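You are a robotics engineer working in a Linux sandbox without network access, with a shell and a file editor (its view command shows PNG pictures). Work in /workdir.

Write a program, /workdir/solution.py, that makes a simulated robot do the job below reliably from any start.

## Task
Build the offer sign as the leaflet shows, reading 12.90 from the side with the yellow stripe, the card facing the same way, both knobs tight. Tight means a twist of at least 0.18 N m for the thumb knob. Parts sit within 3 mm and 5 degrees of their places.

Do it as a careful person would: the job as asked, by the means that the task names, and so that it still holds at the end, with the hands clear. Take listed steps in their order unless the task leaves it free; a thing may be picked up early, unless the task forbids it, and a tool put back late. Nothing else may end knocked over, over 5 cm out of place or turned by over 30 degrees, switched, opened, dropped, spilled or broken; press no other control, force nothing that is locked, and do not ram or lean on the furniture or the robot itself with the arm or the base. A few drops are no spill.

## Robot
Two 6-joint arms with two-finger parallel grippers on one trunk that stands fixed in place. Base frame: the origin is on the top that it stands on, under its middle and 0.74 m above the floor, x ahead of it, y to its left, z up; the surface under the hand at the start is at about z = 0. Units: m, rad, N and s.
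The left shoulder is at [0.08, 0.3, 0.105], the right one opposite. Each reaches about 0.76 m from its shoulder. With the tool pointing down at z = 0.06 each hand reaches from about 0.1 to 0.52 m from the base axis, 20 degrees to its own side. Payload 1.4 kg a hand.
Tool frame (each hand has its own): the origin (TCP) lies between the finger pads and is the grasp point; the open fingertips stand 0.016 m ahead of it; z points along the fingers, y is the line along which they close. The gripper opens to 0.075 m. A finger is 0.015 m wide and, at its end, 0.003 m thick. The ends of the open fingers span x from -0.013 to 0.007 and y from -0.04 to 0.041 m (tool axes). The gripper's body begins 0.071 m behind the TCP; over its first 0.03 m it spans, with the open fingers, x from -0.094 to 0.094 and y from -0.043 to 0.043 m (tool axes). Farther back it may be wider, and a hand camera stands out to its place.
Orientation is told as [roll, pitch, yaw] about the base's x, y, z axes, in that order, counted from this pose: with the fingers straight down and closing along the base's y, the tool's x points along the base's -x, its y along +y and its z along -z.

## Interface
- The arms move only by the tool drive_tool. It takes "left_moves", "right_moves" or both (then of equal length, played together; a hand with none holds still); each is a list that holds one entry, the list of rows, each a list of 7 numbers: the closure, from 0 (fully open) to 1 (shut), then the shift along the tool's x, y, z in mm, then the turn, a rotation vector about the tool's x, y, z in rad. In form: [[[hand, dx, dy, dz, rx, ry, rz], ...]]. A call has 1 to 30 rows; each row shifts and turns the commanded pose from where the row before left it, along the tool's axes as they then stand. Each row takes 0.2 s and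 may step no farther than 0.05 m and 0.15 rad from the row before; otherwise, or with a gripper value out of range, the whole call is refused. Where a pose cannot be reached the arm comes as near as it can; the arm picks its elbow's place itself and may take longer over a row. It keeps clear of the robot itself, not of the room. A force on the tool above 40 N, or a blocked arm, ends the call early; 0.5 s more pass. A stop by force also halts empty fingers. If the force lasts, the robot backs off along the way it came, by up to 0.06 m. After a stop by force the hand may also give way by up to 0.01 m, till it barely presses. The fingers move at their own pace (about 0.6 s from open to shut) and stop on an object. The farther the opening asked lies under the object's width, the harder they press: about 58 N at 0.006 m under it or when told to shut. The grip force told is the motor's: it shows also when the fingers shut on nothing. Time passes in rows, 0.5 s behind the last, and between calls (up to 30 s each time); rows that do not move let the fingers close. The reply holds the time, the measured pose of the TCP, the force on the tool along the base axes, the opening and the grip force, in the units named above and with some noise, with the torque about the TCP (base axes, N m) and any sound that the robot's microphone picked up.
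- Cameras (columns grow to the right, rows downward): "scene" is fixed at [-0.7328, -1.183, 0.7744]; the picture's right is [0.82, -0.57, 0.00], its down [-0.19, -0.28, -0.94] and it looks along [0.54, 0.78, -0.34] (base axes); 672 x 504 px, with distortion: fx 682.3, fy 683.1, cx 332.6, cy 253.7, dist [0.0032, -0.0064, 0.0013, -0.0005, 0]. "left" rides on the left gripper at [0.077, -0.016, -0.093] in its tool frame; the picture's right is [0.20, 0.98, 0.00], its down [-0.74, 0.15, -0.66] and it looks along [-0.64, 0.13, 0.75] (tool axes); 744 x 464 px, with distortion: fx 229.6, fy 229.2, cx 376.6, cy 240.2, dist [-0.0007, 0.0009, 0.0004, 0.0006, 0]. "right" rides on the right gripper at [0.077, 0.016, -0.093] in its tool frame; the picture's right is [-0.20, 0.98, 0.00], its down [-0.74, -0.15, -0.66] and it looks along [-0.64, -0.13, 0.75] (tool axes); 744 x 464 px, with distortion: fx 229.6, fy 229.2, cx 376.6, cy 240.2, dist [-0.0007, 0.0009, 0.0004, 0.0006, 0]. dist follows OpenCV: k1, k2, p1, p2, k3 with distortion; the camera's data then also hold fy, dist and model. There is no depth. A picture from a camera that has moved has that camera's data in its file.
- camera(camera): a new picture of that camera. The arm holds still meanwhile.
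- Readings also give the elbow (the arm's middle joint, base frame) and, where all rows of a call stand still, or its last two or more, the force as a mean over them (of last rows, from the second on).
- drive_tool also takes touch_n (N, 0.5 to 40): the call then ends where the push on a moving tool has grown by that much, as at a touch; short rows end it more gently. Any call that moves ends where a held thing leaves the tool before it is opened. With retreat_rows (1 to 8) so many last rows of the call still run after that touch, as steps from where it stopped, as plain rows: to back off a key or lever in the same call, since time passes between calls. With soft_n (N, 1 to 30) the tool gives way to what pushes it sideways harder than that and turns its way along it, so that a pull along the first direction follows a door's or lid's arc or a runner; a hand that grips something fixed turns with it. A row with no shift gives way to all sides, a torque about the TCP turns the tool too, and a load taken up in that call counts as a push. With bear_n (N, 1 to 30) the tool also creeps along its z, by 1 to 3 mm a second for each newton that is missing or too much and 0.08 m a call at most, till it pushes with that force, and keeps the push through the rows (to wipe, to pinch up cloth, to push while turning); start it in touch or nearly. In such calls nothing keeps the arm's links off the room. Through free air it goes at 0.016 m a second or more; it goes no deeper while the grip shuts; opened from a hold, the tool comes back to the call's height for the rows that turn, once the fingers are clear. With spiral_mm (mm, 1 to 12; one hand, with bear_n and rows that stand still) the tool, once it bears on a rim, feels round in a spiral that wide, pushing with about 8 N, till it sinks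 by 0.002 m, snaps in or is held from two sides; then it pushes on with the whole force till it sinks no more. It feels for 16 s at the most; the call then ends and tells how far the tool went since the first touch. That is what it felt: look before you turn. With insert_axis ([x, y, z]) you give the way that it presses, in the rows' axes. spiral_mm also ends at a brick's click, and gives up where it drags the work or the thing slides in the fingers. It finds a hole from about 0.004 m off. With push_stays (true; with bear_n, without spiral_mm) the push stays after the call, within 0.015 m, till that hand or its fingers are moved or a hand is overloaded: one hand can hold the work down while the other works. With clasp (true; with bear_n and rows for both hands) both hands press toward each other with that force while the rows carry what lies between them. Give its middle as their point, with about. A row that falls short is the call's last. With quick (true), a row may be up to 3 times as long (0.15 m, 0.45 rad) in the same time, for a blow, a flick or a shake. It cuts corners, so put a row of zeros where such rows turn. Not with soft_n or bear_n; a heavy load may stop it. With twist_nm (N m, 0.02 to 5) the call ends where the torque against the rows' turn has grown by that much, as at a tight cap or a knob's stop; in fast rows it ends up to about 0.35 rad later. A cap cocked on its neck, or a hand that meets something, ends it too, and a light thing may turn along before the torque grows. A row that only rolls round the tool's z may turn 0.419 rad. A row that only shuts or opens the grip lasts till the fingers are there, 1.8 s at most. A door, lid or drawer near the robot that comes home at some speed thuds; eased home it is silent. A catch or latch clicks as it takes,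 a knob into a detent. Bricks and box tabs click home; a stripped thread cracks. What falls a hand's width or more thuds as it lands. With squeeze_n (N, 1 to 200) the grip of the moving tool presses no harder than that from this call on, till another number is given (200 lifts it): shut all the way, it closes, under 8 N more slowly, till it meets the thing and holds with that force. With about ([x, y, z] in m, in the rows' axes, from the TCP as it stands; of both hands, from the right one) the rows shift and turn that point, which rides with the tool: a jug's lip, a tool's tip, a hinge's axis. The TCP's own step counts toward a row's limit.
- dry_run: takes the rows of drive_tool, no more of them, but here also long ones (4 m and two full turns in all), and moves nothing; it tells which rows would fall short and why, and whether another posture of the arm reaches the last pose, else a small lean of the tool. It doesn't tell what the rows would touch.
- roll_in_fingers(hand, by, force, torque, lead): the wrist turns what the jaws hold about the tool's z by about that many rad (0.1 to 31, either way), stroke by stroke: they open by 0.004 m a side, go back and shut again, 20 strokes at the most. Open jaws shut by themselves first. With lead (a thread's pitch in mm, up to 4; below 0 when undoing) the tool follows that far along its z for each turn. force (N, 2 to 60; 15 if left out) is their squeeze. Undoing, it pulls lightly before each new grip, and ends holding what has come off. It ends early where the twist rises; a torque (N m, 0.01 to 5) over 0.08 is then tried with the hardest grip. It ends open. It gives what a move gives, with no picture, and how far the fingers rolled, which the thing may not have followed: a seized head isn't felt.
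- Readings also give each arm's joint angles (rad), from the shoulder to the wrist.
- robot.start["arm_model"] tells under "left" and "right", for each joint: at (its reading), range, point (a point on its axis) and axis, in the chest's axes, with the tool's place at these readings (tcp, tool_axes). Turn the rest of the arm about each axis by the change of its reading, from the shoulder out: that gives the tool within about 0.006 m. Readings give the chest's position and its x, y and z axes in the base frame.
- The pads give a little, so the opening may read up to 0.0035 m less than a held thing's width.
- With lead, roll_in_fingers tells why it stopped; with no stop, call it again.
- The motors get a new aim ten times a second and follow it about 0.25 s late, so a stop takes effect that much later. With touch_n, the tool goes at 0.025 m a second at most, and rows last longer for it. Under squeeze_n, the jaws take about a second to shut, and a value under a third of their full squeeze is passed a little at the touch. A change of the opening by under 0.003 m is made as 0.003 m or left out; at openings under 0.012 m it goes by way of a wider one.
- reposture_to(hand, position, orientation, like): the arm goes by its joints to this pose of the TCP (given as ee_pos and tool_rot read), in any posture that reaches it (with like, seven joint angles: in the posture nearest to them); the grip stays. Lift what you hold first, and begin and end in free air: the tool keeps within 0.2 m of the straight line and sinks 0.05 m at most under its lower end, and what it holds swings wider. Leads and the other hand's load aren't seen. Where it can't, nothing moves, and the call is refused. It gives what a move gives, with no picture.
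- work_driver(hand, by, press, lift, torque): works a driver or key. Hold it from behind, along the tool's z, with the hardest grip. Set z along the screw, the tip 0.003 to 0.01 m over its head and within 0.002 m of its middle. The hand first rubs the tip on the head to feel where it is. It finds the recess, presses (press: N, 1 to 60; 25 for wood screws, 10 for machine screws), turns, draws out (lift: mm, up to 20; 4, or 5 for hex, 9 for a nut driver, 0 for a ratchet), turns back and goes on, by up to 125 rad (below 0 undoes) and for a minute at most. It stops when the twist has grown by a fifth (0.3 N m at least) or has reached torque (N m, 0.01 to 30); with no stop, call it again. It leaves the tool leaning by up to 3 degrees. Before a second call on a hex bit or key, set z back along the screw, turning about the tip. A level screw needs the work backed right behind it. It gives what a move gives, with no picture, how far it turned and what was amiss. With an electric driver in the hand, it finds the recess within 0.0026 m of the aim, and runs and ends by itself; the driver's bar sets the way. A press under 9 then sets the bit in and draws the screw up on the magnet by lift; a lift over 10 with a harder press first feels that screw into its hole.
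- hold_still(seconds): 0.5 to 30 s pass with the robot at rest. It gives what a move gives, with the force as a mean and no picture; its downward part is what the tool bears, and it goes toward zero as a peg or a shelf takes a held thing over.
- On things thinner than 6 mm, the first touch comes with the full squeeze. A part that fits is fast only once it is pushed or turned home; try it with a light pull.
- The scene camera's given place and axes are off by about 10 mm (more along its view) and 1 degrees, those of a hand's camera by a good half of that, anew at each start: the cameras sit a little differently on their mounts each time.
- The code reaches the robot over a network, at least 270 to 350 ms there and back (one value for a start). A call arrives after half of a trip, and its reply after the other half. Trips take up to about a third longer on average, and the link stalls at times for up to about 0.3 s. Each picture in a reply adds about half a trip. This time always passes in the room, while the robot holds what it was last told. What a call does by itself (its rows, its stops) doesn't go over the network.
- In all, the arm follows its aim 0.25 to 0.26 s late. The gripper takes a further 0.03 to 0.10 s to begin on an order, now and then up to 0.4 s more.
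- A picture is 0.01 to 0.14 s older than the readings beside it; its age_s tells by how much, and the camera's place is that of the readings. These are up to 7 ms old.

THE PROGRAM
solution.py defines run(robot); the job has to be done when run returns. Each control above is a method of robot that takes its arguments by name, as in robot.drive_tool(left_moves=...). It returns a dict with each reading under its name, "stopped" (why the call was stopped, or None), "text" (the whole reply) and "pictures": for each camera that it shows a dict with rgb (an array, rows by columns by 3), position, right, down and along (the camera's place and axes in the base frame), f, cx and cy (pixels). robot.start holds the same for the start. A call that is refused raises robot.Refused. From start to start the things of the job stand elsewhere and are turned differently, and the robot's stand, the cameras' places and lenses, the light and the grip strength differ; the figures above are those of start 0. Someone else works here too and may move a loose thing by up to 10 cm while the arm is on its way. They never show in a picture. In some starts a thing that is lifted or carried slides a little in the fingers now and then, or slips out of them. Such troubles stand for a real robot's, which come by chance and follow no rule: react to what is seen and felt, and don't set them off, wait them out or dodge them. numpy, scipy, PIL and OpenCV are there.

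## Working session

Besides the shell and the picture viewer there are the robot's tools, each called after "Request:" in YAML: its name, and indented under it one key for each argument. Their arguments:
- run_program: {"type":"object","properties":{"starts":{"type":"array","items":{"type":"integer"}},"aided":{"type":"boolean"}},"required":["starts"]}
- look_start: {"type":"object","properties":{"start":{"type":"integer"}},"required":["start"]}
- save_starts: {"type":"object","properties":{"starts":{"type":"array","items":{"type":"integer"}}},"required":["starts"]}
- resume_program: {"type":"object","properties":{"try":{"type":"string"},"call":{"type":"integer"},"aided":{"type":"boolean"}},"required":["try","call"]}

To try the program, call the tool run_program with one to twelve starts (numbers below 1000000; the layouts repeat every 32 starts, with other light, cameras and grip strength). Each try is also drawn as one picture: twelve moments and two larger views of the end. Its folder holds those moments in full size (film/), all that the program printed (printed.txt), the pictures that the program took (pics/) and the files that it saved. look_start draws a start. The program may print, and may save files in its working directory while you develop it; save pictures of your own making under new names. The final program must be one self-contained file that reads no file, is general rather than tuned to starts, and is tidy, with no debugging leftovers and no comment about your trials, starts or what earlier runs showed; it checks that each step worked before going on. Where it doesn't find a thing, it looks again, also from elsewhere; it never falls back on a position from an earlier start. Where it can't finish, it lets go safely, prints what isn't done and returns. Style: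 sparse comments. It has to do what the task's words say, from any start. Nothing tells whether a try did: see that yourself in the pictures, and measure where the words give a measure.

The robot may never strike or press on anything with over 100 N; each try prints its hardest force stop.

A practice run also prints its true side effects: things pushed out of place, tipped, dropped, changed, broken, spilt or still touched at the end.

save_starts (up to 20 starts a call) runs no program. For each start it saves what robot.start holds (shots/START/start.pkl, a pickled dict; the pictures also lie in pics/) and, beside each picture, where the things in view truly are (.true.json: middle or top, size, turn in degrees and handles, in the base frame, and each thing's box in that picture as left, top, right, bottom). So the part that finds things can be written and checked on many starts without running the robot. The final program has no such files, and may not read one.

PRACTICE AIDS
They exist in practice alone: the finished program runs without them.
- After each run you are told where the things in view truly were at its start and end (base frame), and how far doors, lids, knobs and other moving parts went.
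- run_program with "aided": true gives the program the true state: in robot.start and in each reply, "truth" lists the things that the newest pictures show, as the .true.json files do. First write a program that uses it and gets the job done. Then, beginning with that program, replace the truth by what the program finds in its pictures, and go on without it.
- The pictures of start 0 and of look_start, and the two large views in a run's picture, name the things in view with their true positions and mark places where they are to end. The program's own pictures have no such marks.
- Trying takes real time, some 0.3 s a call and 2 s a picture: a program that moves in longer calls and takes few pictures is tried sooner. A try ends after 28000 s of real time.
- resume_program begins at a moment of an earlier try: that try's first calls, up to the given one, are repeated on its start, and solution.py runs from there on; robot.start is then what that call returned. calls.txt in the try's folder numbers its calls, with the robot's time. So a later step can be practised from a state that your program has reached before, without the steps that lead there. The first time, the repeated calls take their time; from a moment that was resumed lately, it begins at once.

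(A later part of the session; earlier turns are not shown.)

```bash
cd /workdir; export OMP_NUM_THREADS=1; cat > /tmp/e2.py <<'E'
import sys;sys.path.insert(0,'/workdir/tools')
from ed import *
sub('q_','    def rake_strokes(','    def rake(','''    def rake_strokes(self, arm, thing, low):
        """Strokes that start behind the thing: cost, arm, the tool's poses, and the things that get pushed along."""
        fixed, boxes = self.obstacles(low), self.obstacles()
        pitch, roll = grid(np.arange(0.45, 1.12, 0.06), [-1.6, -1.3, 0, 1.3, 1.6]).T
        offsets = [0, -0.2, 0.2, -0.4, 0.4] if thing in self.rails else [0]
        for offset, swing, length in grid(offsets, np.arange(-0.6, 0.61, 0.15), [0.05, 0.11]):
            spot = apply(thing.T, offset * thing.shape.size * EX) * [1, 1, 0] + 0.005 * EZ
            heading = rot(2, np.arctan2(*(spot - arm.home)[1::-1]) + swing)
            pull, turns = -length * heading[:, 0], heading @ rot(1, -pitch) @ rot(2, roll) @ DOWN
            swept = apply(shifted(thing.T, np.outer(np.linspace(0.2, 1, 9), pull)), thing.shape.rim)
            starts = frame(spot + np.arange(0.015, 0.05, 0.004)[:, None, None] * heading[:, 0] - turns @ TIP, turns)
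            behind = gaps_to_boxes(apply(starts, FINGER[:, :3]), 2 * FINGER[:, 3], thing.boxes()).min(-1) > 0.006
            stages = np.array([0.025 * EZ, 0 * EZ, pull / 2, pull, pull + 0.03 * EZ])[:, None]
            poses = shifted(starts[behind.argmax(0), np.arange(len(turns))], stages)
            q = arm.solve(poses)
            room = 1.0 * (behind.any(0) & within_limits(q, 0.02).all(0) & (gaps_to_boxes(swept, 0, fixed).min() > 0.015))
            for stage, around in zip(q, [boxes] * 2 + [fixed] * 3):
                left = room > 0.008
                room[left] = np.minimum(room[left], self.clearance(arm, stage[left], 0, around, working=True, alone=True))
            pushed = [each for each in low if each is not thing and gaps_to_boxes(swept, 0, each.boxes()).min() < 0.01]
            for k in np.flatnonzero(room > 0.008):
                cost = pitch[k] + abs(offset) + abs(swing) + len(pushed) - 15 * length + 2 * ramp(room[k], 0.02, 0.008)
                yield cost, arm, poses[:, k], pushed

    def best_stroke(self, thing):
        low = [each for each in self.loose_things() if each in (thing, *self.rails, *self.knobs)]
        strokes = [stroke for arm in self.arms if thing.T[2, 3] < 0.016 for stroke in self.rake_strokes(arm, thing, low)]
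        return min(strokes, key=lambda stroke: stroke[0], default=None)

''')
sub('q_','    def rake(','        note("rake','''    def rake(self, thing, stroke):
        """Gives the things that have been moved."""
        cost, arm, poses, pushed = stroke
''')
rep('q_','shifted(each.T, 0.9 * pull)','shifted(each.T, pull - 0.012 * unit(pull))')
rep('r_','''                if plan is None:
                    lost = self.rake(thing)
                else:
                    self.fetch(thing, plan)
                    self.carry(thing, plan, seats)
                    self.pictures = self.pictures[-1:]
''','''                if plan:
                    self.fetch(thing, plan)
                    self.carry(thing, plan, seats)
                    self.pictures = self.pictures[-1:]
                elif stroke := self.best_stroke(thing):
                    lost = self.rake(thing, stroke)
                else:
                    raise Failure(f"the {thing.name} is out of reach")
''')
rep('r_','''    def fit_rail(''','''    def in_reach_later(self, thing):
        """Whether a thing could still be grasped with the sign in the way."""
        poses = {part: self.base.T @ place(part.shape) for part in (self.card, *self.rails)}
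        poses.update({post: self.base.T @ place(POST, x * MM) for post, x in zip(self.posts, (-SPAN, SPAN))})
        now = {part: part.T for part in poses}
        for part in poses.keys() - {thing}:
            part.T = poses[part]
        cost = min(self.hold_costs(arm, thing, lifted(thing.T)).min() for arm in self.arms)
        for part in now:
            part.T = now[part]
        return cost < np.inf

    def gather(self):
        """Draw nearer beforehand what the growing sign would put out of reach."""
        for thing in (*self.rails, *self.knobs):
            for _ in range(4):
                stroke = None if thing.T is None or self.in_reach_later(thing) else self.best_stroke(thing)
                if stroke is None:
                    break
                try:
                    self.relocate(self.rake(thing, stroke), [])
                except Astray as trouble:
                    self.relocate([trouble.thing], [])

    def fit_rail(''')
rep('r_','''                ("the posts",''','''                ("drawing far parts nearer", self.gather),
                ("the posts",''')
rep('/workdir/dev/plans.py','''                low=[e for e in j.loose_things() if e in (thing,*j.rails,*j.knobs)]
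                st=[x for a in j.arms for x in j.rake_strokes(a,thing,low)]
                if not st: break
                c,a,ps,pu=min(st,key=lambda x:x[0]);d=pos(ps[3])-pos(ps[1]);o[-1]='RAKE %s c%.1f p%d len%d push%d'%(a.name[0],c,np.degrees(np.arccos(-ps[0,2,2])),1000*norm(d),len(pu))
                for e in (thing,*pu): e.T=shifted(e.T,.9*d)
                continue
''','''                o[-1]=fake_rake(j,thing)
                if o[-1]=='NONE': break
                continue
''')
rep('/workdir/dev/plans.py','''for s,th in layouts''','''def fake_rake(j,thing):
    st=j.best_stroke(thing)
    if not st: return 'NONE'
    c,a,ps,pu=st;d=pos(ps[3])-pos(ps[1])
    for e in (thing,*pu): e.T=shifted(e.T,.9*d)
    return 'RAKE %s c%.1f p%d len%d push%d'%(a.name[0],c,np.degrees(np.arccos(-ps[0,2,2])),1000*norm(d),len(pu))
for s,th in layouts''')
rep('/workdir/dev/plans.py','''    steps=[(j.posts[0]''','''    for t in (*j.rails,*j.knobs):
        for _ in range(4):
            if t.T is None or j.in_reach_later(t): break
            r=fake_rake(j,t);print('  early',t.name,r)
            if r=='NONE': break
    steps=[(j.posts[0]''')
E
python /tmp/e2.py; (python dev/plans.py 2 4 6 3 5 8 9 13 16 > /tmp/p1.txt 2>&1 &) ; python dev/plans.py 7 11 12 0 1 18 19 20 30 | sed 's/P:.*CR:/CR:/'; sleep 15; cat /tmp/p1.txt | sed 's/P:.*CR:/CR:/'
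```

```text
0 12s CR:l0.8 w24 t-37 (-99,-2) | C:l0.4 w4 t-29 (-68,4) | TOP:l5.8 w24 t-14 (-99,0) > l1.4 w24 t-30 (110,0) | K:l0.3 w28 t-22 (0,-3) | K:l0.2 w28 t-29 (0,-1)
1 13s CR:l0.7 w24 t-30 (-22,-3) d15 | C:r0.3 w4 t-37 (0,4) | TOP:l0.9 w24 t-45 (0,1) | K:l0.2 w28 t37 (0,-1) | K:l0.5 w28 t-37 (0,-1)
  early top rail RAKE l c-1.0 p25 len109 push0
7 11s CR:l1.3 w24 t-30 (0,-3) d15 | C:l0.1 w4 t-37 (0,4) | TOP:l1.1 w24 t-22 (-88,0) | K:l0.4 w28 t-22 (0,-3) | K:l0.3 w28 t-30 (0,-2)
30 14s CR:r1.0 w24 t-37 (-88,-2) | C:r0.6 w4 t-30 (0,-10) | TOP:l1.6 w24 t-45 (22,1) | K:r0.2 w28 t-22 (0,-3) | K:r0.2 w28 t-22 (0,-3)
11 8s CR:l0.7 w24 t-37 (-99,-2) | C:l0.4 w4 t-29 (-68,4) | TOP:l5.8 w24 t14 (-88,0) > l1.4 w24 t-30 (110,0) | K:l0.2 w28 t-22 (0,-3) | K:l0.6 w28 t-37 (0,-1)
12 13s CR:l0.7 w24 t-30 (-22,-3) d15 | C:r0.2 w4 t-37 (0,4) | TOP:l1.0 w24 t-45 (0,1) | K:l0.1 w28 t-22 (0,-4) | K:r0.2 w28 t-22 (0,-3)
18 10s CR:l0.7 w24 t-37 (87,-2) | C:l0.2 w4 t-37 (0,4) | TOP:l1.0 w24 t-45 (-11,1) | K:l0.3 w28 t-30 (0,-2) | K:l0.2 w28 t37 (0,-1)
19 13s CR:l0.7 w24 t-30 (-22,-3) d15 | C:r0.1 w4 t-37 (0,4) | TOP:l1.1 w24 t-22 (10,0) | K:l0.2 w28 t-30 (0,-3) | K:r0.3 w28 t-22 (0,-4)
20 15s CR:l0.6 w24 t-29 (22,-2) d15 | C:l0.2 w4 t-37 (0,4) | TOP:l0.8 w24 t-22 (0,-1) | K:l0.4 w28 t-22 (0,-4) | K:l0.3 w28 t-30 (0,-3)
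  early top rail RAKE l c-1.2 p25 len110 push0
2 12s CR:l1.0 w24 t-37 (-99,-2) | C:l0.4 w4 t-29 (-68,4) | TOP:l1.6 w24 t-29 (-110,-1) | K:l0.1 w28 t-22 (0,-3) | K:l0.3 w28 t-29 (0,-1)
3 13s CR:l0.9 w24 t-29 (22,-2) d15 | C:r0.2 w4 t-37 (0,4) | TOP:l0.9 w24 t-45 (0,1) | K:l0.2 w28 t-22 (0,-4) | K:r0.3 w28 t-22 (0,-3)
  early top rail NONE
4 8s CR:l1.4 w24 t-37 (10,-2) d15 | C:l0.1 w4 t-37 (0,4) | TOP:NONE | K:l0.4 w28 t-22 (0,-3) | K:l0.2 w28 t-29 (0,-1)
5 11s CR:l0.6 w24 t-29 (10,-2) d15 | C:l0.2 w4 t-37 (0,4) | TOP:l1.1 w24 t-29 (-22,-1) | K:l0.3 w28 t-30 (0,-2) | K:l0.3 w28 t-22 (0,-4)
  early knob NONE
6 16s CR:l1.7 w24 t-37 (-88,-2) | C:r0.6 w4 t-29 (51,4) | TOP:l6.6 w24 t-45 (0,1) > l1.5 w24 t30 (110,0) | K:NONE | K:l0.3 w28 t-22 (0,-3)
8 15s CR:l0.6 w24 t-30 (-22,-3) d15 | C:r0.1 w4 t-37 (0,4) | TOP:l0.8 w24 t-22 (32,0) | K:l0.1 w28 t-22 (0,-4) | K:l0.4 w28 t-29 (0,-4)
9 15s CR:l0.6 w24 t-29 (22,-2) d15 | C:r0.3 w4 t-37 (0,4) | TOP:l0.8 w24 t-22 (0,-1) | K:l0.6 w28 t-37 (0,-1) | K:l0.7 w28 t-30 (0,-3)
13 14s CR:l0.7 w24 t-30 (-22,-3) d15 | C:r0.3 w4 t-37 (0,4) | TOP:l1.0 w24 t-22 (65,0) | K:l0.1 w28 t-22 (0,-4) | K:r0.3 w28 t-22 (0,-4)
16 11s CR:l0.9 w24 t-30 (-22,-3) d15 | C:r0.2 w4 t-37 (0,4) | TOP:l1.2 w24 t-45 (65,1) | K:l0.3 w28 t-29 (0,-4) | K:r0.2 w28 t-30 (0,-2)
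```

```bash
cd /workdir; export OMP_NUM_THREADS=1; cat > /tmp/e3.py <<'E'
import sys;sys.path.insert(0,'/workdir/tools')
from ed import *
rep('q_',"apply(thing.T, offset * thing.shape.size * EX) * [1, 1, 0] + 0.005 * EZ","apply(thing.T, offset * thing.shape.size * EX) * [1, 1, 0.9]")
rep('q_',"gaps_to_boxes(apply(starts, FINGER[:, :3]), 2 * FINGER[:, 3], thing.boxes()).min(-1) > 0.006","gaps_to_boxes(apply(starts, shut[:, :3]), shut[:, 3], thing.boxes()).min(-1) > 0.003")
rep('q_',"        fixed, boxes = self.obstacles(low), self.obstacles()\n","        fixed, boxes, shut = self.obstacles(low), self.obstacles([thing]), np.vstack([FINGER, FINGER * [1, -1, 1, 1]])\n")
rep('q_',"np.arange(0.015, 0.05, 0.004)","np.arange(0.012, 0.06, 0.004)")
rep('q_',"[0.025 * EZ, 0 * EZ, pull / 2","[0.022 * EZ, 0 * EZ, pull / 2")
E
python /tmp/e3.py; python dev/plans.py 2 4 6 7| sed 's/P:.*CR:/CR:/'
```

```text
  early top rail RAKE l c-1.2 p25 len110 push0
2 13s CR:l1.0 w24 t-37 (-99,-2) | C:l0.4 w4 t-29 (-68,4) | TOP:l1.6 w24 t-29 (-110,-1) | K:l0.1 w28 t-22 (0,-3) | K:l0.3 w28 t-29 (0,-1)
  early top rail NONE
4 10s CR:l1.4 w24 t-37 (10,-2) d15 | C:l0.1 w4 t-37 (0,4) | TOP:NONE | K:l0.4 w28 t-22 (0,-3) | K:l0.2 w28 t-29 (0,-1)
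  early knob NONE
6 16s CR:l1.7 w24 t-37 (-88,-2) | C:r0.6 w4 t-29 (51,4) | TOP:l6.6 w24 t-45 (0,1) > l1.5 w24 t30 (110,0) | K:NONE | K:l0.3 w28 t-22 (0,-3)
  early top rail RAKE l c-1.0 p25 len109 push0
7 13s CR:l1.3 w24 t-30 (0,-3) d15 | C:l0.1 w4 t-37 (0,4) | TOP:l1.1 w24 t-22 (-88,0) | K:l0.4 w28 t-22 (0,-3) | K:l0.3 w28 t-30 (0,-2)
```

```bash
cd /workdir && ls && wc -l src/* && cat src/q_rake.py && cat src/r_job.py
```

```text
data
dev
pics
runs
shots
solution.py
src
start0
tools
view
   125 src/a_geom.py
   186 src/b_arm.py
   150 src/c_shapes.py
   100 src/d_picture.py
    98 src/e_belief.py
   176 src/f_track.py
   232 src/g_sight.py
   194 src/h_plan.py
   146 src/i_drive.py
   249 src/j1_survey.py
   114 src/j2_read.py
   177 src/k_grasp.py
   200 src/m_handle.py
    47 src/n_seats.py
    81 src/p_knobs.py
    50 src/q_rake.py
   174 src/r_job.py
  2499 total
# ---------------------------------------------------------------- drawing far things nearer

class Raker(Turner):
    """Draws a thing that lies too far away to be grasped over the table with the shut fingers."""

    def rake_strokes(self, arm, thing, low):
        """Strokes that start behind the thing: cost, arm, the tool's poses, and the things that get pushed along."""
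        fixed, boxes, shut = self.obstacles(low), self.obstacles([thing]), np.vstack([FINGER, FINGER * [1, -1, 1, 1]])
        pitch, roll = grid(np.arange(0.45, 1.12, 0.06), [-1.6, -1.3, 0, 1.3, 1.6]).T
        offsets = [0, -0.2, 0.2, -0.4, 0.4] if thing in self.rails else [0]
        for offset, swing, length in grid(offsets, np.arange(-0.6, 0.61, 0.15), [0.05, 0.11]):
            spot = apply(thing.T, offset * thing.shape.size * EX) * [1, 1, 0.9]
            heading = rot(2, np.arctan2(*(spot - arm.home)[1::-1]) + swing)
            pull, turns = -length * heading[:, 0], heading @ rot(1, -pitch) @ rot(2, roll) @ DOWN
            swept = apply(shifted(thing.T, np.outer(np.linspace(0.2, 1, 9), pull)), thing.shape.rim)
            starts = frame(spot + np.arange(0.012, 0.06, 0.004)[:, None, None] * heading[:, 0] - turns @ TIP, turns)
            behind = gaps_to_boxes(apply(starts, shut[:, :3]), shut[:, 3], thing.boxes()).min(-1) > 0.003
            stages = np.array([0.022 * EZ, 0 * EZ, pull / 2, pull, pull + 0.03 * EZ])[:, None]
            poses = shifted(starts[behind.argmax(0), np.arange(len(turns))], stages)
            q = arm.solve(poses)
            room = 1.0 * (behind.any(0) & within_limits(q, 0.02).all(0) & (gaps_to_boxes(swept, 0, fixed).min() > 0.015))
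            for stage, around in zip(q, [boxes] * 2 + [fixed] * 3):
                left = room > 0.008
                room[left] = np.minimum(room[left], self.clearance(arm, stage[left], 0, around, working=True, alone=True))
            pushed = [each for each in low if each is not thing and gaps_to_boxes(swept, 0, each.boxes()).min() < 0.01]
            for k in np.flatnonzero(room > 0.008):
                cost = pitch[k] + abs(offset) + abs(swing) + len(pushed) - 15 * length + 2 * ramp(room[k], 0.02, 0.008)
                yield cost, arm, poses[:, k], pushed

    def best_stroke(self, thing):
        low = [each for each in self.loose_things() if each in (thing, *self.rails, *self.knobs)]
        strokes = [stroke for arm in self.arms if thing.T[2, 3] < 0.016 for stroke in self.rake_strokes(arm, thing, low)]
        return min(strokes, key=lambda stroke: stroke[0], default=None)

    def rake(self, thing, stroke):
        """Gives the things that have been moved."""
        cost, arm, poses, pushed = stroke
        note("rake " + arm.name, [cost, poses[0, 2, 2], norm(pos(poses[3]) - pos(poses[1])), len(pushed)], thing)
        pull, poses = pos(poses[3]) - pos(poses[1]), inv(thing.T) @ poses
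        self.park(self.other(arm))
        self.drive.grip(arm, 0, LIGHT_GRIP)
        self.go(arm, self.stand_off(arm, thing.T @ poses[0], 0.05))
        self.check_table(arm, thing)
        self.go(arm, arm.solve(thing.T @ poses[0]))
        self.check_table(arm, thing)
        for T in thing.T @ poses[[1, 3, 4]]:
            self.drive.line(arm, T, push=0)
        for each in (thing, *pushed):
            self.put(each, shifted(each.T, pull - 0.012 * unit(pull)))
        return [thing, *pushed]
# ---------------------------------------------------------------- the job

class Builder(Raker):
    """Takes the leaflet's steps in their order, and sorts out what goes wrong on the way."""

    def sits(self, thing, seats):
        """Whether a thing lies in one of the seats. Tiles have play along their groove until the row is full."""
        if thing.T is None or thing.arm:
            return False
        errors = np.array([between(np.eye(4), inv(seat.place()) @ thing.T) for seat in seats])
        if thing.shape is KNOB:
            errors[:, 2], errors[:, 5] = np.maximum(errors[:, 2], 0), 0
        if thing in self.tiles:
            errors[:, 0] /= 2
        return ((abs(errors[:, :3]).max(1) < 0.003) & (norm(errors[:, 3:]) < 0.08)).any()

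    def relocate(self, things, guesses):
        """Find things that have been moved, missed or dropped."""
        first, was, arm = things[0], things[0].pose(), things[0].arm
        if arm:
            arm.held = None
            self.put(first, was)
            self.drive.line(arm, shifted(arm.tool(), -0.015 * arm.tool()[:3, 2]))
        self.find_again(things, guesses)
        if first.T is None:
            return
        if norm(pos(first.T) - pos(was)) < 0.006:
            self.trusted.add(first)
        if first.name[-1] in PRICE:
            self.unread.add(first)
        elif arm and first.T[2, 3] < 0.03:
            self.turn_over(first)
        note("found", None, first)

    def seat_for(self, arm, seats):
        """The seat that suits the way a thing now lies in the fingers; None if none does."""
        costs = [seat.cost + self.hold_costs(arm, arm.held, seat.poses())[0] for seat in seats]
        return seats[np.argmin(costs)] if min(costs, default=np.inf) < np.inf else None

    def put_away(self, arm):
        """Set the held thing down where it rests safely: in the holder if it came from there, else on the table."""
        thing = arm.held
        self.park(self.other(arm))
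        seat = self.seat_for(arm, [seat for seat in holder_seats(self.holder, thing.shape)
                                   if all(norm(pos(seat.place()) - pos(each.T)) > 0.02 for each in self.stowed)])
        if seat:
            self.insert(arm, seat)
            self.stowed.append(thing)
            return
        for turns in (rests_of(thing.shape)[:1], rests_of(thing.shape)[:, None] @ HALF_TURNS):
            spots = self.free_spots(thing, turns)
            costs = self.hold_costs(arm, thing, lifted(spots))[:, 0] + 3 * norm(pos(spots) - pos(thing.pose()))
            if costs.min(initial=np.inf) < np.inf:
                return self.set_down(arm, Seat(self.base, inv(self.base.T) @ spots[costs.argmin()], final=False))
        raise Failure(f"there is no place to set the {thing.name} down")

    def carry(self, thing, plan, seats):
        """Bring a thing that has just been lifted to its seat; if it won't go in, set it down again."""
        arm, seat = plan.arm, plan.seat
        for _ in range(4):
            try:
                return self.insert(arm, seat) if seat.final else self.set_down(arm, seat)
            except Trouble as trouble:
                note("trouble: %s" % trouble, None, thing)
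                if isinstance(trouble, Astray) or not arm.held:
                    raise
            self.back_out(arm, seat)
            self.loosen(thing, thing.scatter(IN_HAND, TIP))
            self.look_with_both(arm, thing)
            self.park(self.other(arm))
            seat = self.seat_for(arm, seats)
            if seat is None:
                break
        self.put_away(arm)

    def install(self, thing, seats):
        self.trusted, lost = set(), []
        places = [seat.place() for seat in seats[:1] + holder_seats(self.holder, thing.shape)[::4]]
        for _ in range(14):
            try:
                if lost:
                    self.relocate(lost, places if lost[0] is thing else [])
                    lost = []
                if thing.T is None:
                    raise Failure(f"the {thing.name} is nowhere to be seen")
                if thing.arm:
                    self.put_away(thing.arm)
                if thing in self.unread and self.read_again(thing):
                    self.unread.remove(thing)
                if self.sits(thing, seats):
                    if thing.shape is KNOB:
                        self.tighten(thing)
                    return self.built.add(thing)
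                plan = self.plan(thing, seats, by_table=thing in self.unread)
                note("plan", None if plan is None else [plan.cost, plan.arm.side, plan.seat.final, plan.seat.path[-1, 2]], thing)
                if plan:
                    self.fetch(thing, plan)
                    self.carry(thing, plan, seats)
                    self.pictures = self.pictures[-1:]
                elif stroke := self.best_stroke(thing):
                    lost = self.rake(thing, stroke)
                else:
                    raise Failure(f"the {thing.name} is out of reach")
            except Trouble as trouble:
                note("trouble: %s" % trouble, None, thing)
                lost = [trouble.thing] if isinstance(trouble, Astray) else lost
        raise Failure(f"the {thing.name} could not be fitted")

    def in_reach_later(self, thing):
        """Whether a thing could still be grasped with the sign in the way."""
        poses = {part: self.base.T @ place(part.shape) for part in (self.card, *self.rails)}
        poses.update({post: self.base.T @ place(POST, x * MM) for post, x in zip(self.posts, (-SPAN, SPAN))})
        now = {part: part.T for part in poses}
        for part in poses.keys() - {thing}:
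            part.T = poses[part]
        cost = min(self.hold_costs(arm, thing, lifted(thing.T)).min() for arm in self.arms)
        for part in now:
            part.T = now[part]
        return cost < np.inf

    def gather(self):
        """Draw nearer beforehand what the growing sign would put out of reach."""
        for thing in (*self.rails, *self.knobs):
            for _ in range(4):
                stroke = None if thing.T is None or self.in_reach_later(thing) else self.best_stroke(thing)
                if stroke is None:
                    break
                try:
                    self.relocate(self.rake(thing, stroke), [])
                except Astray as trouble:
                    self.relocate([trouble.thing], [])

    def fit_rail(self, rail, drops):
        self.install(rail, rail_seats(self.base, rail.shape, drops))
        if rail.T[:3, 0] @ self.base.T[:3, 0] < 0:
            rail.T = rail.T @ frame(R=rot(2, np.pi))

    def fit_pair(self, things, seats_at):
        """Fit two like parts at the sign's two ends, each at the end that it is nearer to."""
        for thing, x in zip(sorted(things, key=lambda thing: pos(thing.T) @ self.base.T[:3, 0]), (-SPAN * MM, SPAN * MM)):
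            self.install(thing, seats_at(self.base, x))

    def fit_tiles(self):
        tiles = {tile.name[-1]: tile for tile in self.tiles}
        for again in (False, True):
            for mark in ".2910":
                if again:
                    self.read_again(tiles[mark])
                self.install(tiles[mark], tile_seats(self.rails[0], mark))

    def find_parts(self):
        self.survey()
        missing = [thing.name for thing in self.things if thing.T is None and thing not in (self.leaflet, *self.tiles)]
        if missing:
            raise Failure("not to be seen: " + ", ".join(missing))
        self.read_tiles()

    def steps(self):
        tile_rail, card_rail, top_rail = self.rails
        return [("finding the parts", self.find_parts),
                ("drawing far parts nearer", self.gather),
                ("the posts", partial(self.fit_pair, self.posts, post_seats)),
                ("the tile rail", partial(self.fit_rail, tile_rail, (0, 0.01, 0.02, 0.035, 0.06))),
                ("the price", self.fit_tiles),
                ("the card rail", partial(self.fit_rail, card_rail, (0, 0.015))),
                ("the card", lambda: self.install(self.card, card_seats(card_rail))),
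                ("the top rail", partial(self.fit_rail, top_rail, (0,))),
                ("the knobs", partial(self.fit_pair, self.knobs, knob_seats))]

    def clear_hands(self):
        for arm in sorted(self.arms, key=lambda arm: arm.held is None):
            if arm.held:
                self.put_away(arm)
            self.park(arm)
```

```bash
cd /workdir && cat src/a_geom.py src/b_arm.py src/c_shapes.py
```

```text
"""Build the offer sign: posts, tile rail, 12.90, card rail, card, top rail and two knobs."""
import copy
import itertools
from collections import namedtuple
from contextlib import suppress
from functools import cache, cached_property, partial

import cv2
import numpy as np
from scipy.linalg import block_diag
from scipy.optimize import linear_sum_assignment
from scipy.spatial.transform import Rotation

EX, EY, EZ = np.eye(3)
MM = 0.001
RNG = np.random.default_rng(0)


class Failure(Exception):
    """The job can't be finished."""


class Trouble(Failure):
    """A step did not work out; the job looks again and tries anew."""


class Astray(Trouble):
    """A thing is not where it was taken to be."""

    def __init__(self, thing):
        super().__init__(f"the {thing.name} is not where it was")
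        self.thing = thing


# ---------------------------------------------------------------- geometry

def rot(axis, angle):
    c, s = np.cos(angle), np.sin(angle)
    i, j = (axis + 1) % 3, (axis + 2) % 3
    R = np.zeros(np.shape(angle) + (3, 3))
    R[..., axis, axis] = 1
    R[..., i, i] = R[..., j, j] = c
    R[..., j, i], R[..., i, j] = s, -s
    return R


def exp_rot(v):
    v = np.array(v, float)
    return Rotation.from_rotvec(v.reshape(-1, 3)).as_matrix().reshape(v.shape + (3,))


def log_rot(R):
    return Rotation.from_matrix(R.reshape(-1, 3, 3).copy()).as_rotvec().reshape(R.shape[:-1])


def frame(p=(0, 0, 0), R=np.eye(3)):
    T = np.zeros(np.broadcast_shapes(np.shape(p)[:-1], R.shape[:-2]) + (4, 4))
    T[..., :3, :3], T[..., :3, 3], T[..., 3, 3] = R, p, 1
    return T


def pos(T):
    return T[..., :3, 3]


def axes(T):
    return T[..., :3, :3]


def turned(R, v):
    return (R @ np.asarray(v, float)[..., None])[..., 0]


def inv(T):
    back = axes(T).swapaxes(-1, -2)
    return frame(-turned(back, pos(T)), back)


def apply(T, points):
    points = np.asarray(points, float)
    if points.ndim == 1:
        return turned(axes(T), points) + pos(T)
    return points @ axes(T).swapaxes(-1, -2) + pos(T)[..., None, :]


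def shifted(T, d):
    return frame(pos(T) + d, axes(T))


def nudged(T, d):
    """T shifted by d[:3] and turned about its own origin by d[3:], both in the outer axes."""
    return frame(pos(T) + d[..., :3], exp_rot(d[..., 3:]) @ axes(T))


def between(A, B):
    return np.concatenate([pos(B) - pos(A), log_rot(axes(B) @ axes(A).swapaxes(-1, -2))], -1)


def twists(R, centre):
    """Columns: how a shift along, and a turn about, the axes R at centre move the origin."""
    return np.block([[R, np.cross(centre, R.T).T], [np.zeros((3, 3)), R]])


def yaw_of(T):
    return np.arctan2(T[..., 1, 0], T[..., 0, 0])


def wrap(a, period=2 * np.pi):
    return (a + period / 2) % period - period / 2


def norm(v):
    return np.sqrt(np.einsum("...i,...i", v, v))


def unit(v):
    return v / np.maximum(norm(v), 1e-12)[..., None]


def grid(*values):
    return np.array(list(itertools.product(*values)), float)


def ramp(x, zero, one):
    return np.clip((x - zero) / (one - zero), 0, 1)
# ---------------------------------------------------------------- the arms

DOWN = np.diag([-1.0, 1.0, -1.0])
LOW = np.array([-2.58, -1.535, 0.035, -1.535, -1.535, -2.059])
HIGH = np.array([2.58, 2.059, 3.054, 1.535, 1.535, 2.059])
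UPPER_ARM, FOREARM, WRIST_DROP = 0.264, np.array([0.245, 0, 0.06]), 0.074
ELBOW_BEND = np.arctan2(FOREARM[2], FOREARM[0])
WRIST_TO_TCP = np.array([0.044, 0, 0.1663])
STIFFNESS = np.array([80.0, 80, 80, 10, 10, 10])
FRICTION_LAG = np.array([7, 15, 14, 14, 12, 11]) * 1e-3
FULL_GAP = 0.075

# Rows of an arm's calibration: per joint an offset, a drift, sag under weight, play against the
# travel, play under weight and a gain; then the mount's and the camera's six small errors.
OFFSET, DRIFT, SAG, PLAY, SLACK, GAIN, MOUNT, LENS = range(8)
CAL_MEAN, CAL_SPREAD = np.zeros((2, 8, 6))
CAL_MEAN[SAG] = np.array([0, 0.8, 1.4, 4, 1, 0]) * 1e-3
CAL_MEAN[PLAY] = np.array([-3, -1, -0.4, -0.8, -1.5, -1.7]) * 1e-3
CAL_MEAN[MOUNT, 4] = -0.013
CAL_SPREAD[:] = np.array([[10, 12, 12, 45, 28, 45], [1, 2, 1.2, 1.5, 2.5, 2.5], [0, 0.7, 1.2, 3, 3, 3],
                          [1.5, 1, 1, 1.2, 2.5, 2], [0, 1.5, 0.5, 2, 2, 2], [3, 3, 2, 2, 4, 2],
                          [12, 6, 4, 10, 10, 8], [5, 5, 5, 7, 7, 7]]) * 1e-3


def chain(q):
    """Joint points, joint axes and the tool's frame, counted from the shoulder."""
    q = np.moveaxis(q, -1, 0)
    swing = rot(2, q[0])
    wrist = swing @ rot(1, q[1] + q[2] + q[3] - np.pi)
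    hand = wrist @ rot(0, q[4])
    R = hand @ rot(2, q[5]) @ DOWN
    shoulder = 0.02 * swing[..., 0]
    elbow = shoulder + UPPER_ARM * (swing @ rot(1, q[1]))[..., 2]
    knuckle = elbow + swing @ rot(1, q[1] + q[2] - np.pi / 2) @ FOREARM
    centre = knuckle - WRIST_DROP * wrist[..., 2]
    points = np.stack([0 * shoulder, shoulder, elbow, knuckle, centre, centre], -2)
    pitch = swing[..., 1]
    spindles = np.stack([swing[..., 2], pitch, pitch, pitch, wrist[..., 0], hand[..., 2]], -2)
    return points, spindles, frame(centre + R @ WRIST_TO_TCP, R)


def joint_angles(T):
    """Inverse of chain; NaN where the pose is out of reach."""
    centre = pos(T) - axes(T) @ WRIST_TO_TCP
    swing = np.arctan2(centre[..., 1], centre[..., 0])
    M = rot(2, -swing) @ axes(T) @ DOWN
    pitch = np.arctan2(M[..., 0, 2], M[..., 2, 2])
    r = norm(centre[..., :2]) - 0.02 + WRIST_DROP * np.sin(pitch)
    z = centre[..., 2] + WRIST_DROP * np.cos(pitch)
    fore = norm(FOREARM)
    c = (r * r + z * z - UPPER_ARM ** 2 - fore ** 2) / (2 * UPPER_ARM * fore)
    bend = np.arccos(np.where((abs(c) < 1) & (norm(centre[..., :2]) > 0.05), c, np.nan))
    lean = np.arctan2(r, z) - np.arctan2(fore * np.sin(bend), UPPER_ARM + fore * np.cos(bend))
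    elbow = bend + ELBOW_BEND
    return np.stack([swing, lean, elbow, pitch + np.pi - lean - elbow,
                     -np.arcsin(np.clip(M[..., 1, 2], -1, 1)),
                     np.arctan2(M[..., 1, 0], M[..., 1, 1])], -1)


def within_limits(q, margin=0.05):
    return ((q > LOW + margin) & (q < HIGH - margin)).all(-1) & (q[..., 2] > ELBOW_BEND + 0.2)


def weight_torque(q):
    points, spindles, tool = chain(q)
    centres = np.concatenate([(points[..., 1:5, :] + points[..., 2:, :]) / 2,
                              apply(tool, [[-0.04, 0, -0.095]])], -2)
    weights = -9.81 * np.array([1.47, 0.98, 0.47, 0.35, 0.6])
    borne = np.triu(np.ones((6, 6)))[:, 1:] * weights
    levers = borne @ centres - borne.sum(1)[:, None] * points
    return (np.cross(levers, EZ) * spindles).sum(-1)


def finger_thickness(z):
    return np.interp(z, [-0.053, -0.012, 0.016], [0.0245, 0.0072, 0.0023])


def finger_back(z):
    return np.interp(z, [-0.065, -0.042, 0.016], [-0.09, -0.053, -0.006])


def finger_balls():
    balls = []
    for z in np.array([14.5, 9, 3, -4, -12, -21, -31, -43, -57]) * MM:
        r = finger_thickness(z) / 2
        back, front = finger_back(z) + r, 0.007 - r
        count = int((front - back) / max(1.8 * r, 0.007)) + 2
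        balls += [(x, r, z, r) for x in np.linspace(back, front, count)]
    return np.array(balls)


FINGER, LIMB_BALLS = finger_balls(), 13
PALM = np.vstack([grid(np.linspace(-0.085, -0.003, 6), [-0.034, -0.016, 0, 0.016, 0.034], [-0.079], [0.0105]),
                  grid([-0.044], [0], [-0.105, -0.13, -0.16, -0.19], [0.033]),
                  [(x, -0.003 - 0.17 * x, -0.111, 0.007) for x in np.arange(0, 0.07, 0.011)],
                  [(0.088, -0.019, -0.106, 0.017)]])


def pose_told(reply, name):
    turn = Rotation.from_euler("xyz", reply[name + "_tool_rot"]).as_matrix()
    return frame(reply[name + "_ee_pos"], turn @ DOWN)


def camera_told(shot):
    return frame(shot["position"], exp_rot(log_rot(np.array([shot["right"], shot["down"], shot["along"]]).T)))


class Arm:
    """An arm's state as read, and its true shape as far as the pictures have told it."""

    def __init__(self, name, index):
        self.name, self.side = name, 1 if name == "left" else -1
        self.home = np.array([0.06, 0.3 * self.side, 0.105])
        self.cal, self.slots = CAL_MEAN.copy(), index + np.arange(CAL_MEAN.size).reshape(8, 6)
        self.q = self.aim = self.goal = None
        self.way, self.lean, self.seen_at, self.bias = np.zeros((4, 6))
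        self.lag = FRICTION_LAG.copy()
        self.gap, self.closure, self.held, self.held_gap = FULL_GAP, 0.0, None, 0.0

    def has_lost(self):
        return self.held is not None and self.gap < 0.45 * self.held_gap

    def read(self, reply):
        q = np.array(reply[self.name + "_joint angles"])[[0, 1, 3, 4, 5, 6]]
        self.q = (q - [0, 0, 0, 0, np.pi / 2, 0]) * [-self.side, 1, 1, 1, self.side, self.side]
        self.gap = reply[self.name + "_finger_gap"]
        self.read_pose(pose_told(reply, self.name))

    def read_pose(self, T):
        """A told pose has finer steps than the told joint angles."""
        q = joint_angles(shifted(T, -self.home))
        if abs(q - self.q).max() < 0.1:
            self.q = q

    def terms(self, q, way):
        torque, one = weight_torque(q), np.ones_like(q)
        return np.stack([one, one, torque, way * one, np.tanh(torque / 0.03),
                         q - [0, 0.5, 1.3, 1, 0, 0]], -2)

    def error(self, q, way):
        return (self.terms(q, way) * self.cal[:MOUNT]).sum(-2)

    def mount(self):
        return nudged(frame(self.home), self.cal[MOUNT])

    def lens(self):
        s = self.side
        R = np.array([[0.2028 * s, 0.9792, 0], [-0.7388, 0.153 * s, -0.6563],
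                      [-0.6427, 0.1331 * s, 0.7545]]).T
        return nudged(frame([0.0775, -0.0168 * s, -0.0938], exp_rot(log_rot(R))), self.cal[LENS])

    def links(self, q=None, way=0):
        if q is None:
            q, way = self.q, self.way
        points, spindles, tool = chain(q + self.error(q, way))
        mount = self.mount()
        return apply(mount, points), spindles @ axes(mount).T, mount @ tool

    def tool(self, q=None, way=0):
        return self.links(q, way)[2]

    def solve(self, T, way=0):
        """The readings at which the tool truly stands at T."""
        q = joint_angles(inv(self.mount()) @ T)
        return q - self.error(q - self.cal[OFFSET], way)

    def jacobian(self, q, way=0):
        points, spindles, _ = self.links(q, way)
        return np.vstack([np.cross(points, spindles).T, spindles.T])

    def balls(self, q, gap):
        """Centres and radii of balls that fill the arm, the fingers first."""
        points, spindles, tool = self.links(q)
        hand = np.vstack([FINGER, FINGER * [1, -1, 1, 1], PALM * [1, self.side, 1, 1]])
        spread = np.repeat([EY / 2, -EY / 2, 0 * EY], [len(FINGER), len(FINGER), len(PALM)], 0)
        shoulder, elbow, knuckle, centre = np.moveaxis(points[..., 1:5, :], -2, 0)
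        bow = unit(np.cross(knuckle - elbow, spindles[..., 2, :]))
        motor = spindles[..., 4, :]
        limbs = [(shoulder + t * (elbow - shoulder), 0.048) for t in (0.4, 0.6, 0.8, 1)]
        limbs += [(elbow + t * (knuckle - elbow) + 0.045 * (1 - t) * bow, 0.04)
                  for t in (0.2, 0.36, 0.52, 0.68, 0.84)]
        limbs += [(knuckle, 0.048), (centre + 0.045 * motor, 0.036), (centre + 0.08 * motor, 0.039),
                  ((knuckle + centre) / 2 + 0.04 * motor, 0.036)]
        centres = np.concatenate([apply(tool, hand[:, :3] + np.multiply.outer(gap, spread)),
                                  np.stack([c for c, _ in limbs], -2)], -2)
        return centres, np.r_[hand[:, 3], [r for _, r in limbs]]
# ---------------------------------------------------------------- the parts' shapes

DARK, WHITE, RED, YELLOW, GREEN, WOOD, METAL = range(7)
QUARTER = np.pi / 2
UPRIGHT = np.eye(3)[None]
SPOKES, FACETS = rot(2, (np.arange(24) + [[0], [0.5]]) * np.pi / 12)[..., 0]


class Shape:
    """Edges to be found in pictures, boxes to keep clear of, and a coloured skin.

    It is given in mm with z from the foot, and kept in m about its middle. x runs along
    the part, and its printed side faces -y.
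    """

    def __init__(self, size, colour):
        self.size, self.colour = np.array(size) * MM, colour
        self.edges, self.boxes = np.zeros((0, 13)), np.zeros((0, 6))
        self.skin, self.halo = np.zeros((0, 7)), np.zeros((0, 10))
        self.badge = None

    def point(self, p):
        return np.asarray(p, float) * MM - self.size[2] / 2 * EZ

    def edge(self, a, b, face, other, outline_only=False):
        self.edges = np.vstack([self.edges, np.r_[self.point(a), self.point(b), face, other, outline_only]])

    def box(self, size, at=(0, 0, 0), edges=True, foot=True, painted=True, solid=True):
        half = np.array(size) / 2
        middle = at + half[2] * EZ
        if solid:
            self.boxes = np.vstack([self.boxes, np.r_[self.point(middle), half * MM]])
        for i, j, k in ((0, 1, 2), (1, 2, 0), (2, 0, 1)):
            u, v, w = np.eye(3)[[i, j, k]]
            for a, b in grid([-1, 1], [-1, 1]):
                centre = middle + a * half[i] * u + b * half[j] * v
                if edges and (foot or centre[2] > at[2]):
                    self.edge(centre - half[k] * w, centre + half[k] * w, a * u, b * v)
                for t in spaced(size[k], 30, 2) if painted else ():
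                    p = self.point(centre + 5 * (a * u + b * v) + t * w)
                    self.halo = np.vstack([self.halo, np.r_[p, a * u, b * v, min(size[k] / 2, 30)]])
            for a in (-1, 1) if painted else ():
                face = self.spots(middle + a * half[k] * w, size[i] * u, size[j] * v, a * w)
                self.skin = np.vstack([self.skin, face])
        return self

    def spots(self, middle, u, v, face):
        steps = grid(*(np.linspace(-1, 1, max(round(n / 24), 1 + (n > 10) + (n > 26))) * (n > 10) * (n / 2 - 3.5)
                       for n in (norm(u), norm(v))))
        area = norm(u) * norm(v) / len(steps)
        return np.array([np.r_[self.point(middle + a * unit(u) + b * unit(v)), face, area] for a, b in steps])

    def loop(self, corners, face):
        for a, b in zip(corners, np.roll(corners, -1, 0)):
            self.edge(a, b, face, face)
        return self

    def patch(self, middle, size, face=EZ, colour=None):
        u, v = size[0] * EX, size[1] * np.cross(face, EX)
        if colour is not None:
            kept = (self.skin[:, 3:6] @ face < 0.5) | (
                abs((self.skin[:, :3] - self.point(middle)) @ unit(np.array([u, v])).T)
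                > (np.array(size) / 2 + 2) * MM).any(1)
            self.skin = self.skin[kept]
            self.badge = colour, self.spots(middle, u, v, face)
        return self.loop([middle + (a * u + b * v) / 2 for a, b in ((-1, -1), (1, -1), (1, 1), (-1, 1))], face)

    def rod(self, radius, foot, top):
        for spoke, before, after in zip(SPOKES, np.roll(FACETS, 1, 0), FACETS):
            self.edge(radius * spoke + foot * EZ, radius * spoke + top * EZ, before, after, outline_only=True)
        return self

    def ring(self, radius, z, face):
        for a, b, facet in zip(SPOKES, np.roll(SPOKES, -1, 0), FACETS):
            self.edge(radius * a + z * EZ, radius * b + z * EZ, facet, face)
        return self

    @cached_property
    def rim(self):
        """Points all over the shape's edges, to test it against obstacles while it is carried."""
        return np.vstack([box[:3] + grid(*(np.linspace(-h, h, int(h / 0.011) + 2) for h in box[3:]))
                          for box in self.boxes])

    @cached_property
    def weight(self):
        return 9.81 * (2400 if self.colour == METAL else 850) * 8 * self.boxes[:, 3:].prod(1).sum()

    def resting(self, turns):
        """The shape's poses on the table, turned as given."""
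        return frame(abs(turns[..., 2, :]) @ self.size[:, None] / 2 * EZ, turns)


def spaced(length, step, least):
    count = max(round(length / step), least)
    return ((np.arange(count) + 0.5) / count - 0.5) * length


def rail(height, colour):
    return Shape((236, 24, height), colour).box((236, 24, height))


SPAN = 100
BASE = Shape((260, 96, 36), DARK).box((260, 96, 12)).patch((0, -35, 15), (121, 17), EZ, YELLOW)
TILE_RAIL = rail(14, RED).patch((0, 0, 14), (160, 15))
CARD_RAIL = rail(20, WHITE).patch((0, 0, 20), (171, 4.6)).patch((0, 0, 0), (160, 15), -EZ)
TOP_RAIL = rail(12, DARK).patch((0, 0, 0), (171, 4.6), -EZ)
for end in (-SPAN, SPAN):
    BASE.box((26, 26, 24), (end, 0, 12), foot=False, painted=False).patch((end, 0, 36), (12.8, 12.8))
    TILE_RAIL.patch((end, 0, 14), (12.7, 12.7)).patch((end, 0, 0), (12.7, 12.7), -EZ)
    CARD_RAIL.patch((end, 0, 20), (12.8, 12.8)).patch((end, 0, 0), (12.8, 12.8), -EZ)
    TOP_RAIL.loop(3.75 * rot(2, np.arange(8) * np.pi / 4)[..., 0] + (end, 0, 12), EZ)
POST = (Shape((20, 20, 170), METAL).box((12, 12, 148)).box((20, 20, 4), (0, 0, 22), painted=False)
        .rod(3, 148, 170).ring(3, 170, EZ).box((5, 5, 22), (0, 0, 148), edges=False, painted=False))
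HOLDER = Shape((200, 80, 24), WOOD).box((200, 80, 24))
CARD = Shape((170, 4, 62), WHITE).box((170, 4, 62)).patch((-55, -2, 30.5), (50, 49), -EY, GREEN)
KNOB = (Shape((28, 28, 20), DARK).box((23, 23, 13.5), (0, 0, 6.5), edges=False, solid=False)
        .ring(12.7, 20, EZ).rod(13.7, 6.5, 18.5).ring(13.7, 6.5, -EZ).rod(8.7, 0, 6.5).ring(8.7, 0, -EZ))
for size, z in (((18, 18, 13), 6.5), ((25, 9, 13), 6.5), ((9, 25, 13), 6.5), ((12, 12, 6.5), 0)):
    KNOB.box(size, (0, 0, z), edges=False, painted=False)
TILE_WIDTHS = {"1": 31, "2": 35, ".": 17, "9": 36, "0": 37, "3": 34, "6": 36}
TILES = {mark: Shape((width, 14, 50), YELLOW).box((width, 14, 50)) for mark, width in TILE_WIDTHS.items()}
LEAFLET = (Shape((420, 2, 297), WHITE).box((420, 2, 297)).patch((100.5, -1, 47), (181, 65), -EY, DARK)
           .box((420, 70, 200), (0, 36, 0), edges=False, painted=False))
LEAFLET_LEAN = rot(0, -0.47)
HALF_TURNS = np.array([np.eye(3), rot(0, np.pi), rot(1, np.pi), rot(2, np.pi)])


def rests_of(shape):
    """The turns in which a shape lies safely on the table, but for its yaw and for half turns."""
    if shape is POST:
        return rot(1, np.array([QUARTER]))
    if shape is CARD:
        return rot(0, np.array([-QUARTER]))
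    if shape in TILES.values():
        return np.array([np.eye(3), rot(0, -QUARTER), rot(1, QUARTER)])
    return UPRIGHT if shape in (HOLDER, KNOB) else rot(0, np.array([0, QUARTER]))


def open_fingers(side):
    """The edges of the open fingers that stand out against the room in the hand's own camera."""
    shape, toward_lens = Shape((0, 0, 0), METAL), unit(np.array([0.7, 0, -0.7]))
    lines = [(k, a, b) for k in (-1, 1) for a, b in (((7, 2.85, 15), (7, 7.63, -12)),
                                                     ((7, 7.63, -12), (7, 23, -48.7)),
                                                     ((-7.1, 0, 14.2), (-54.1, 2.36, -41.6)))]
    lines += [(1, (6, 0, 15.7), (-6, 0, 14.3)), (-1, (4, 24.4, -62.6), (-27, 24.4, -62.6)),
              (1, (4, 26, -68.8), (-18, 26, -68.8))]
    for k, *ends in lines:
        a, b = (np.array(ends) + [0, 37.45, 0]) * [1, k * side, 1]
        shape.edge(a, b, toward_lens, toward_lens)
    return shape
```

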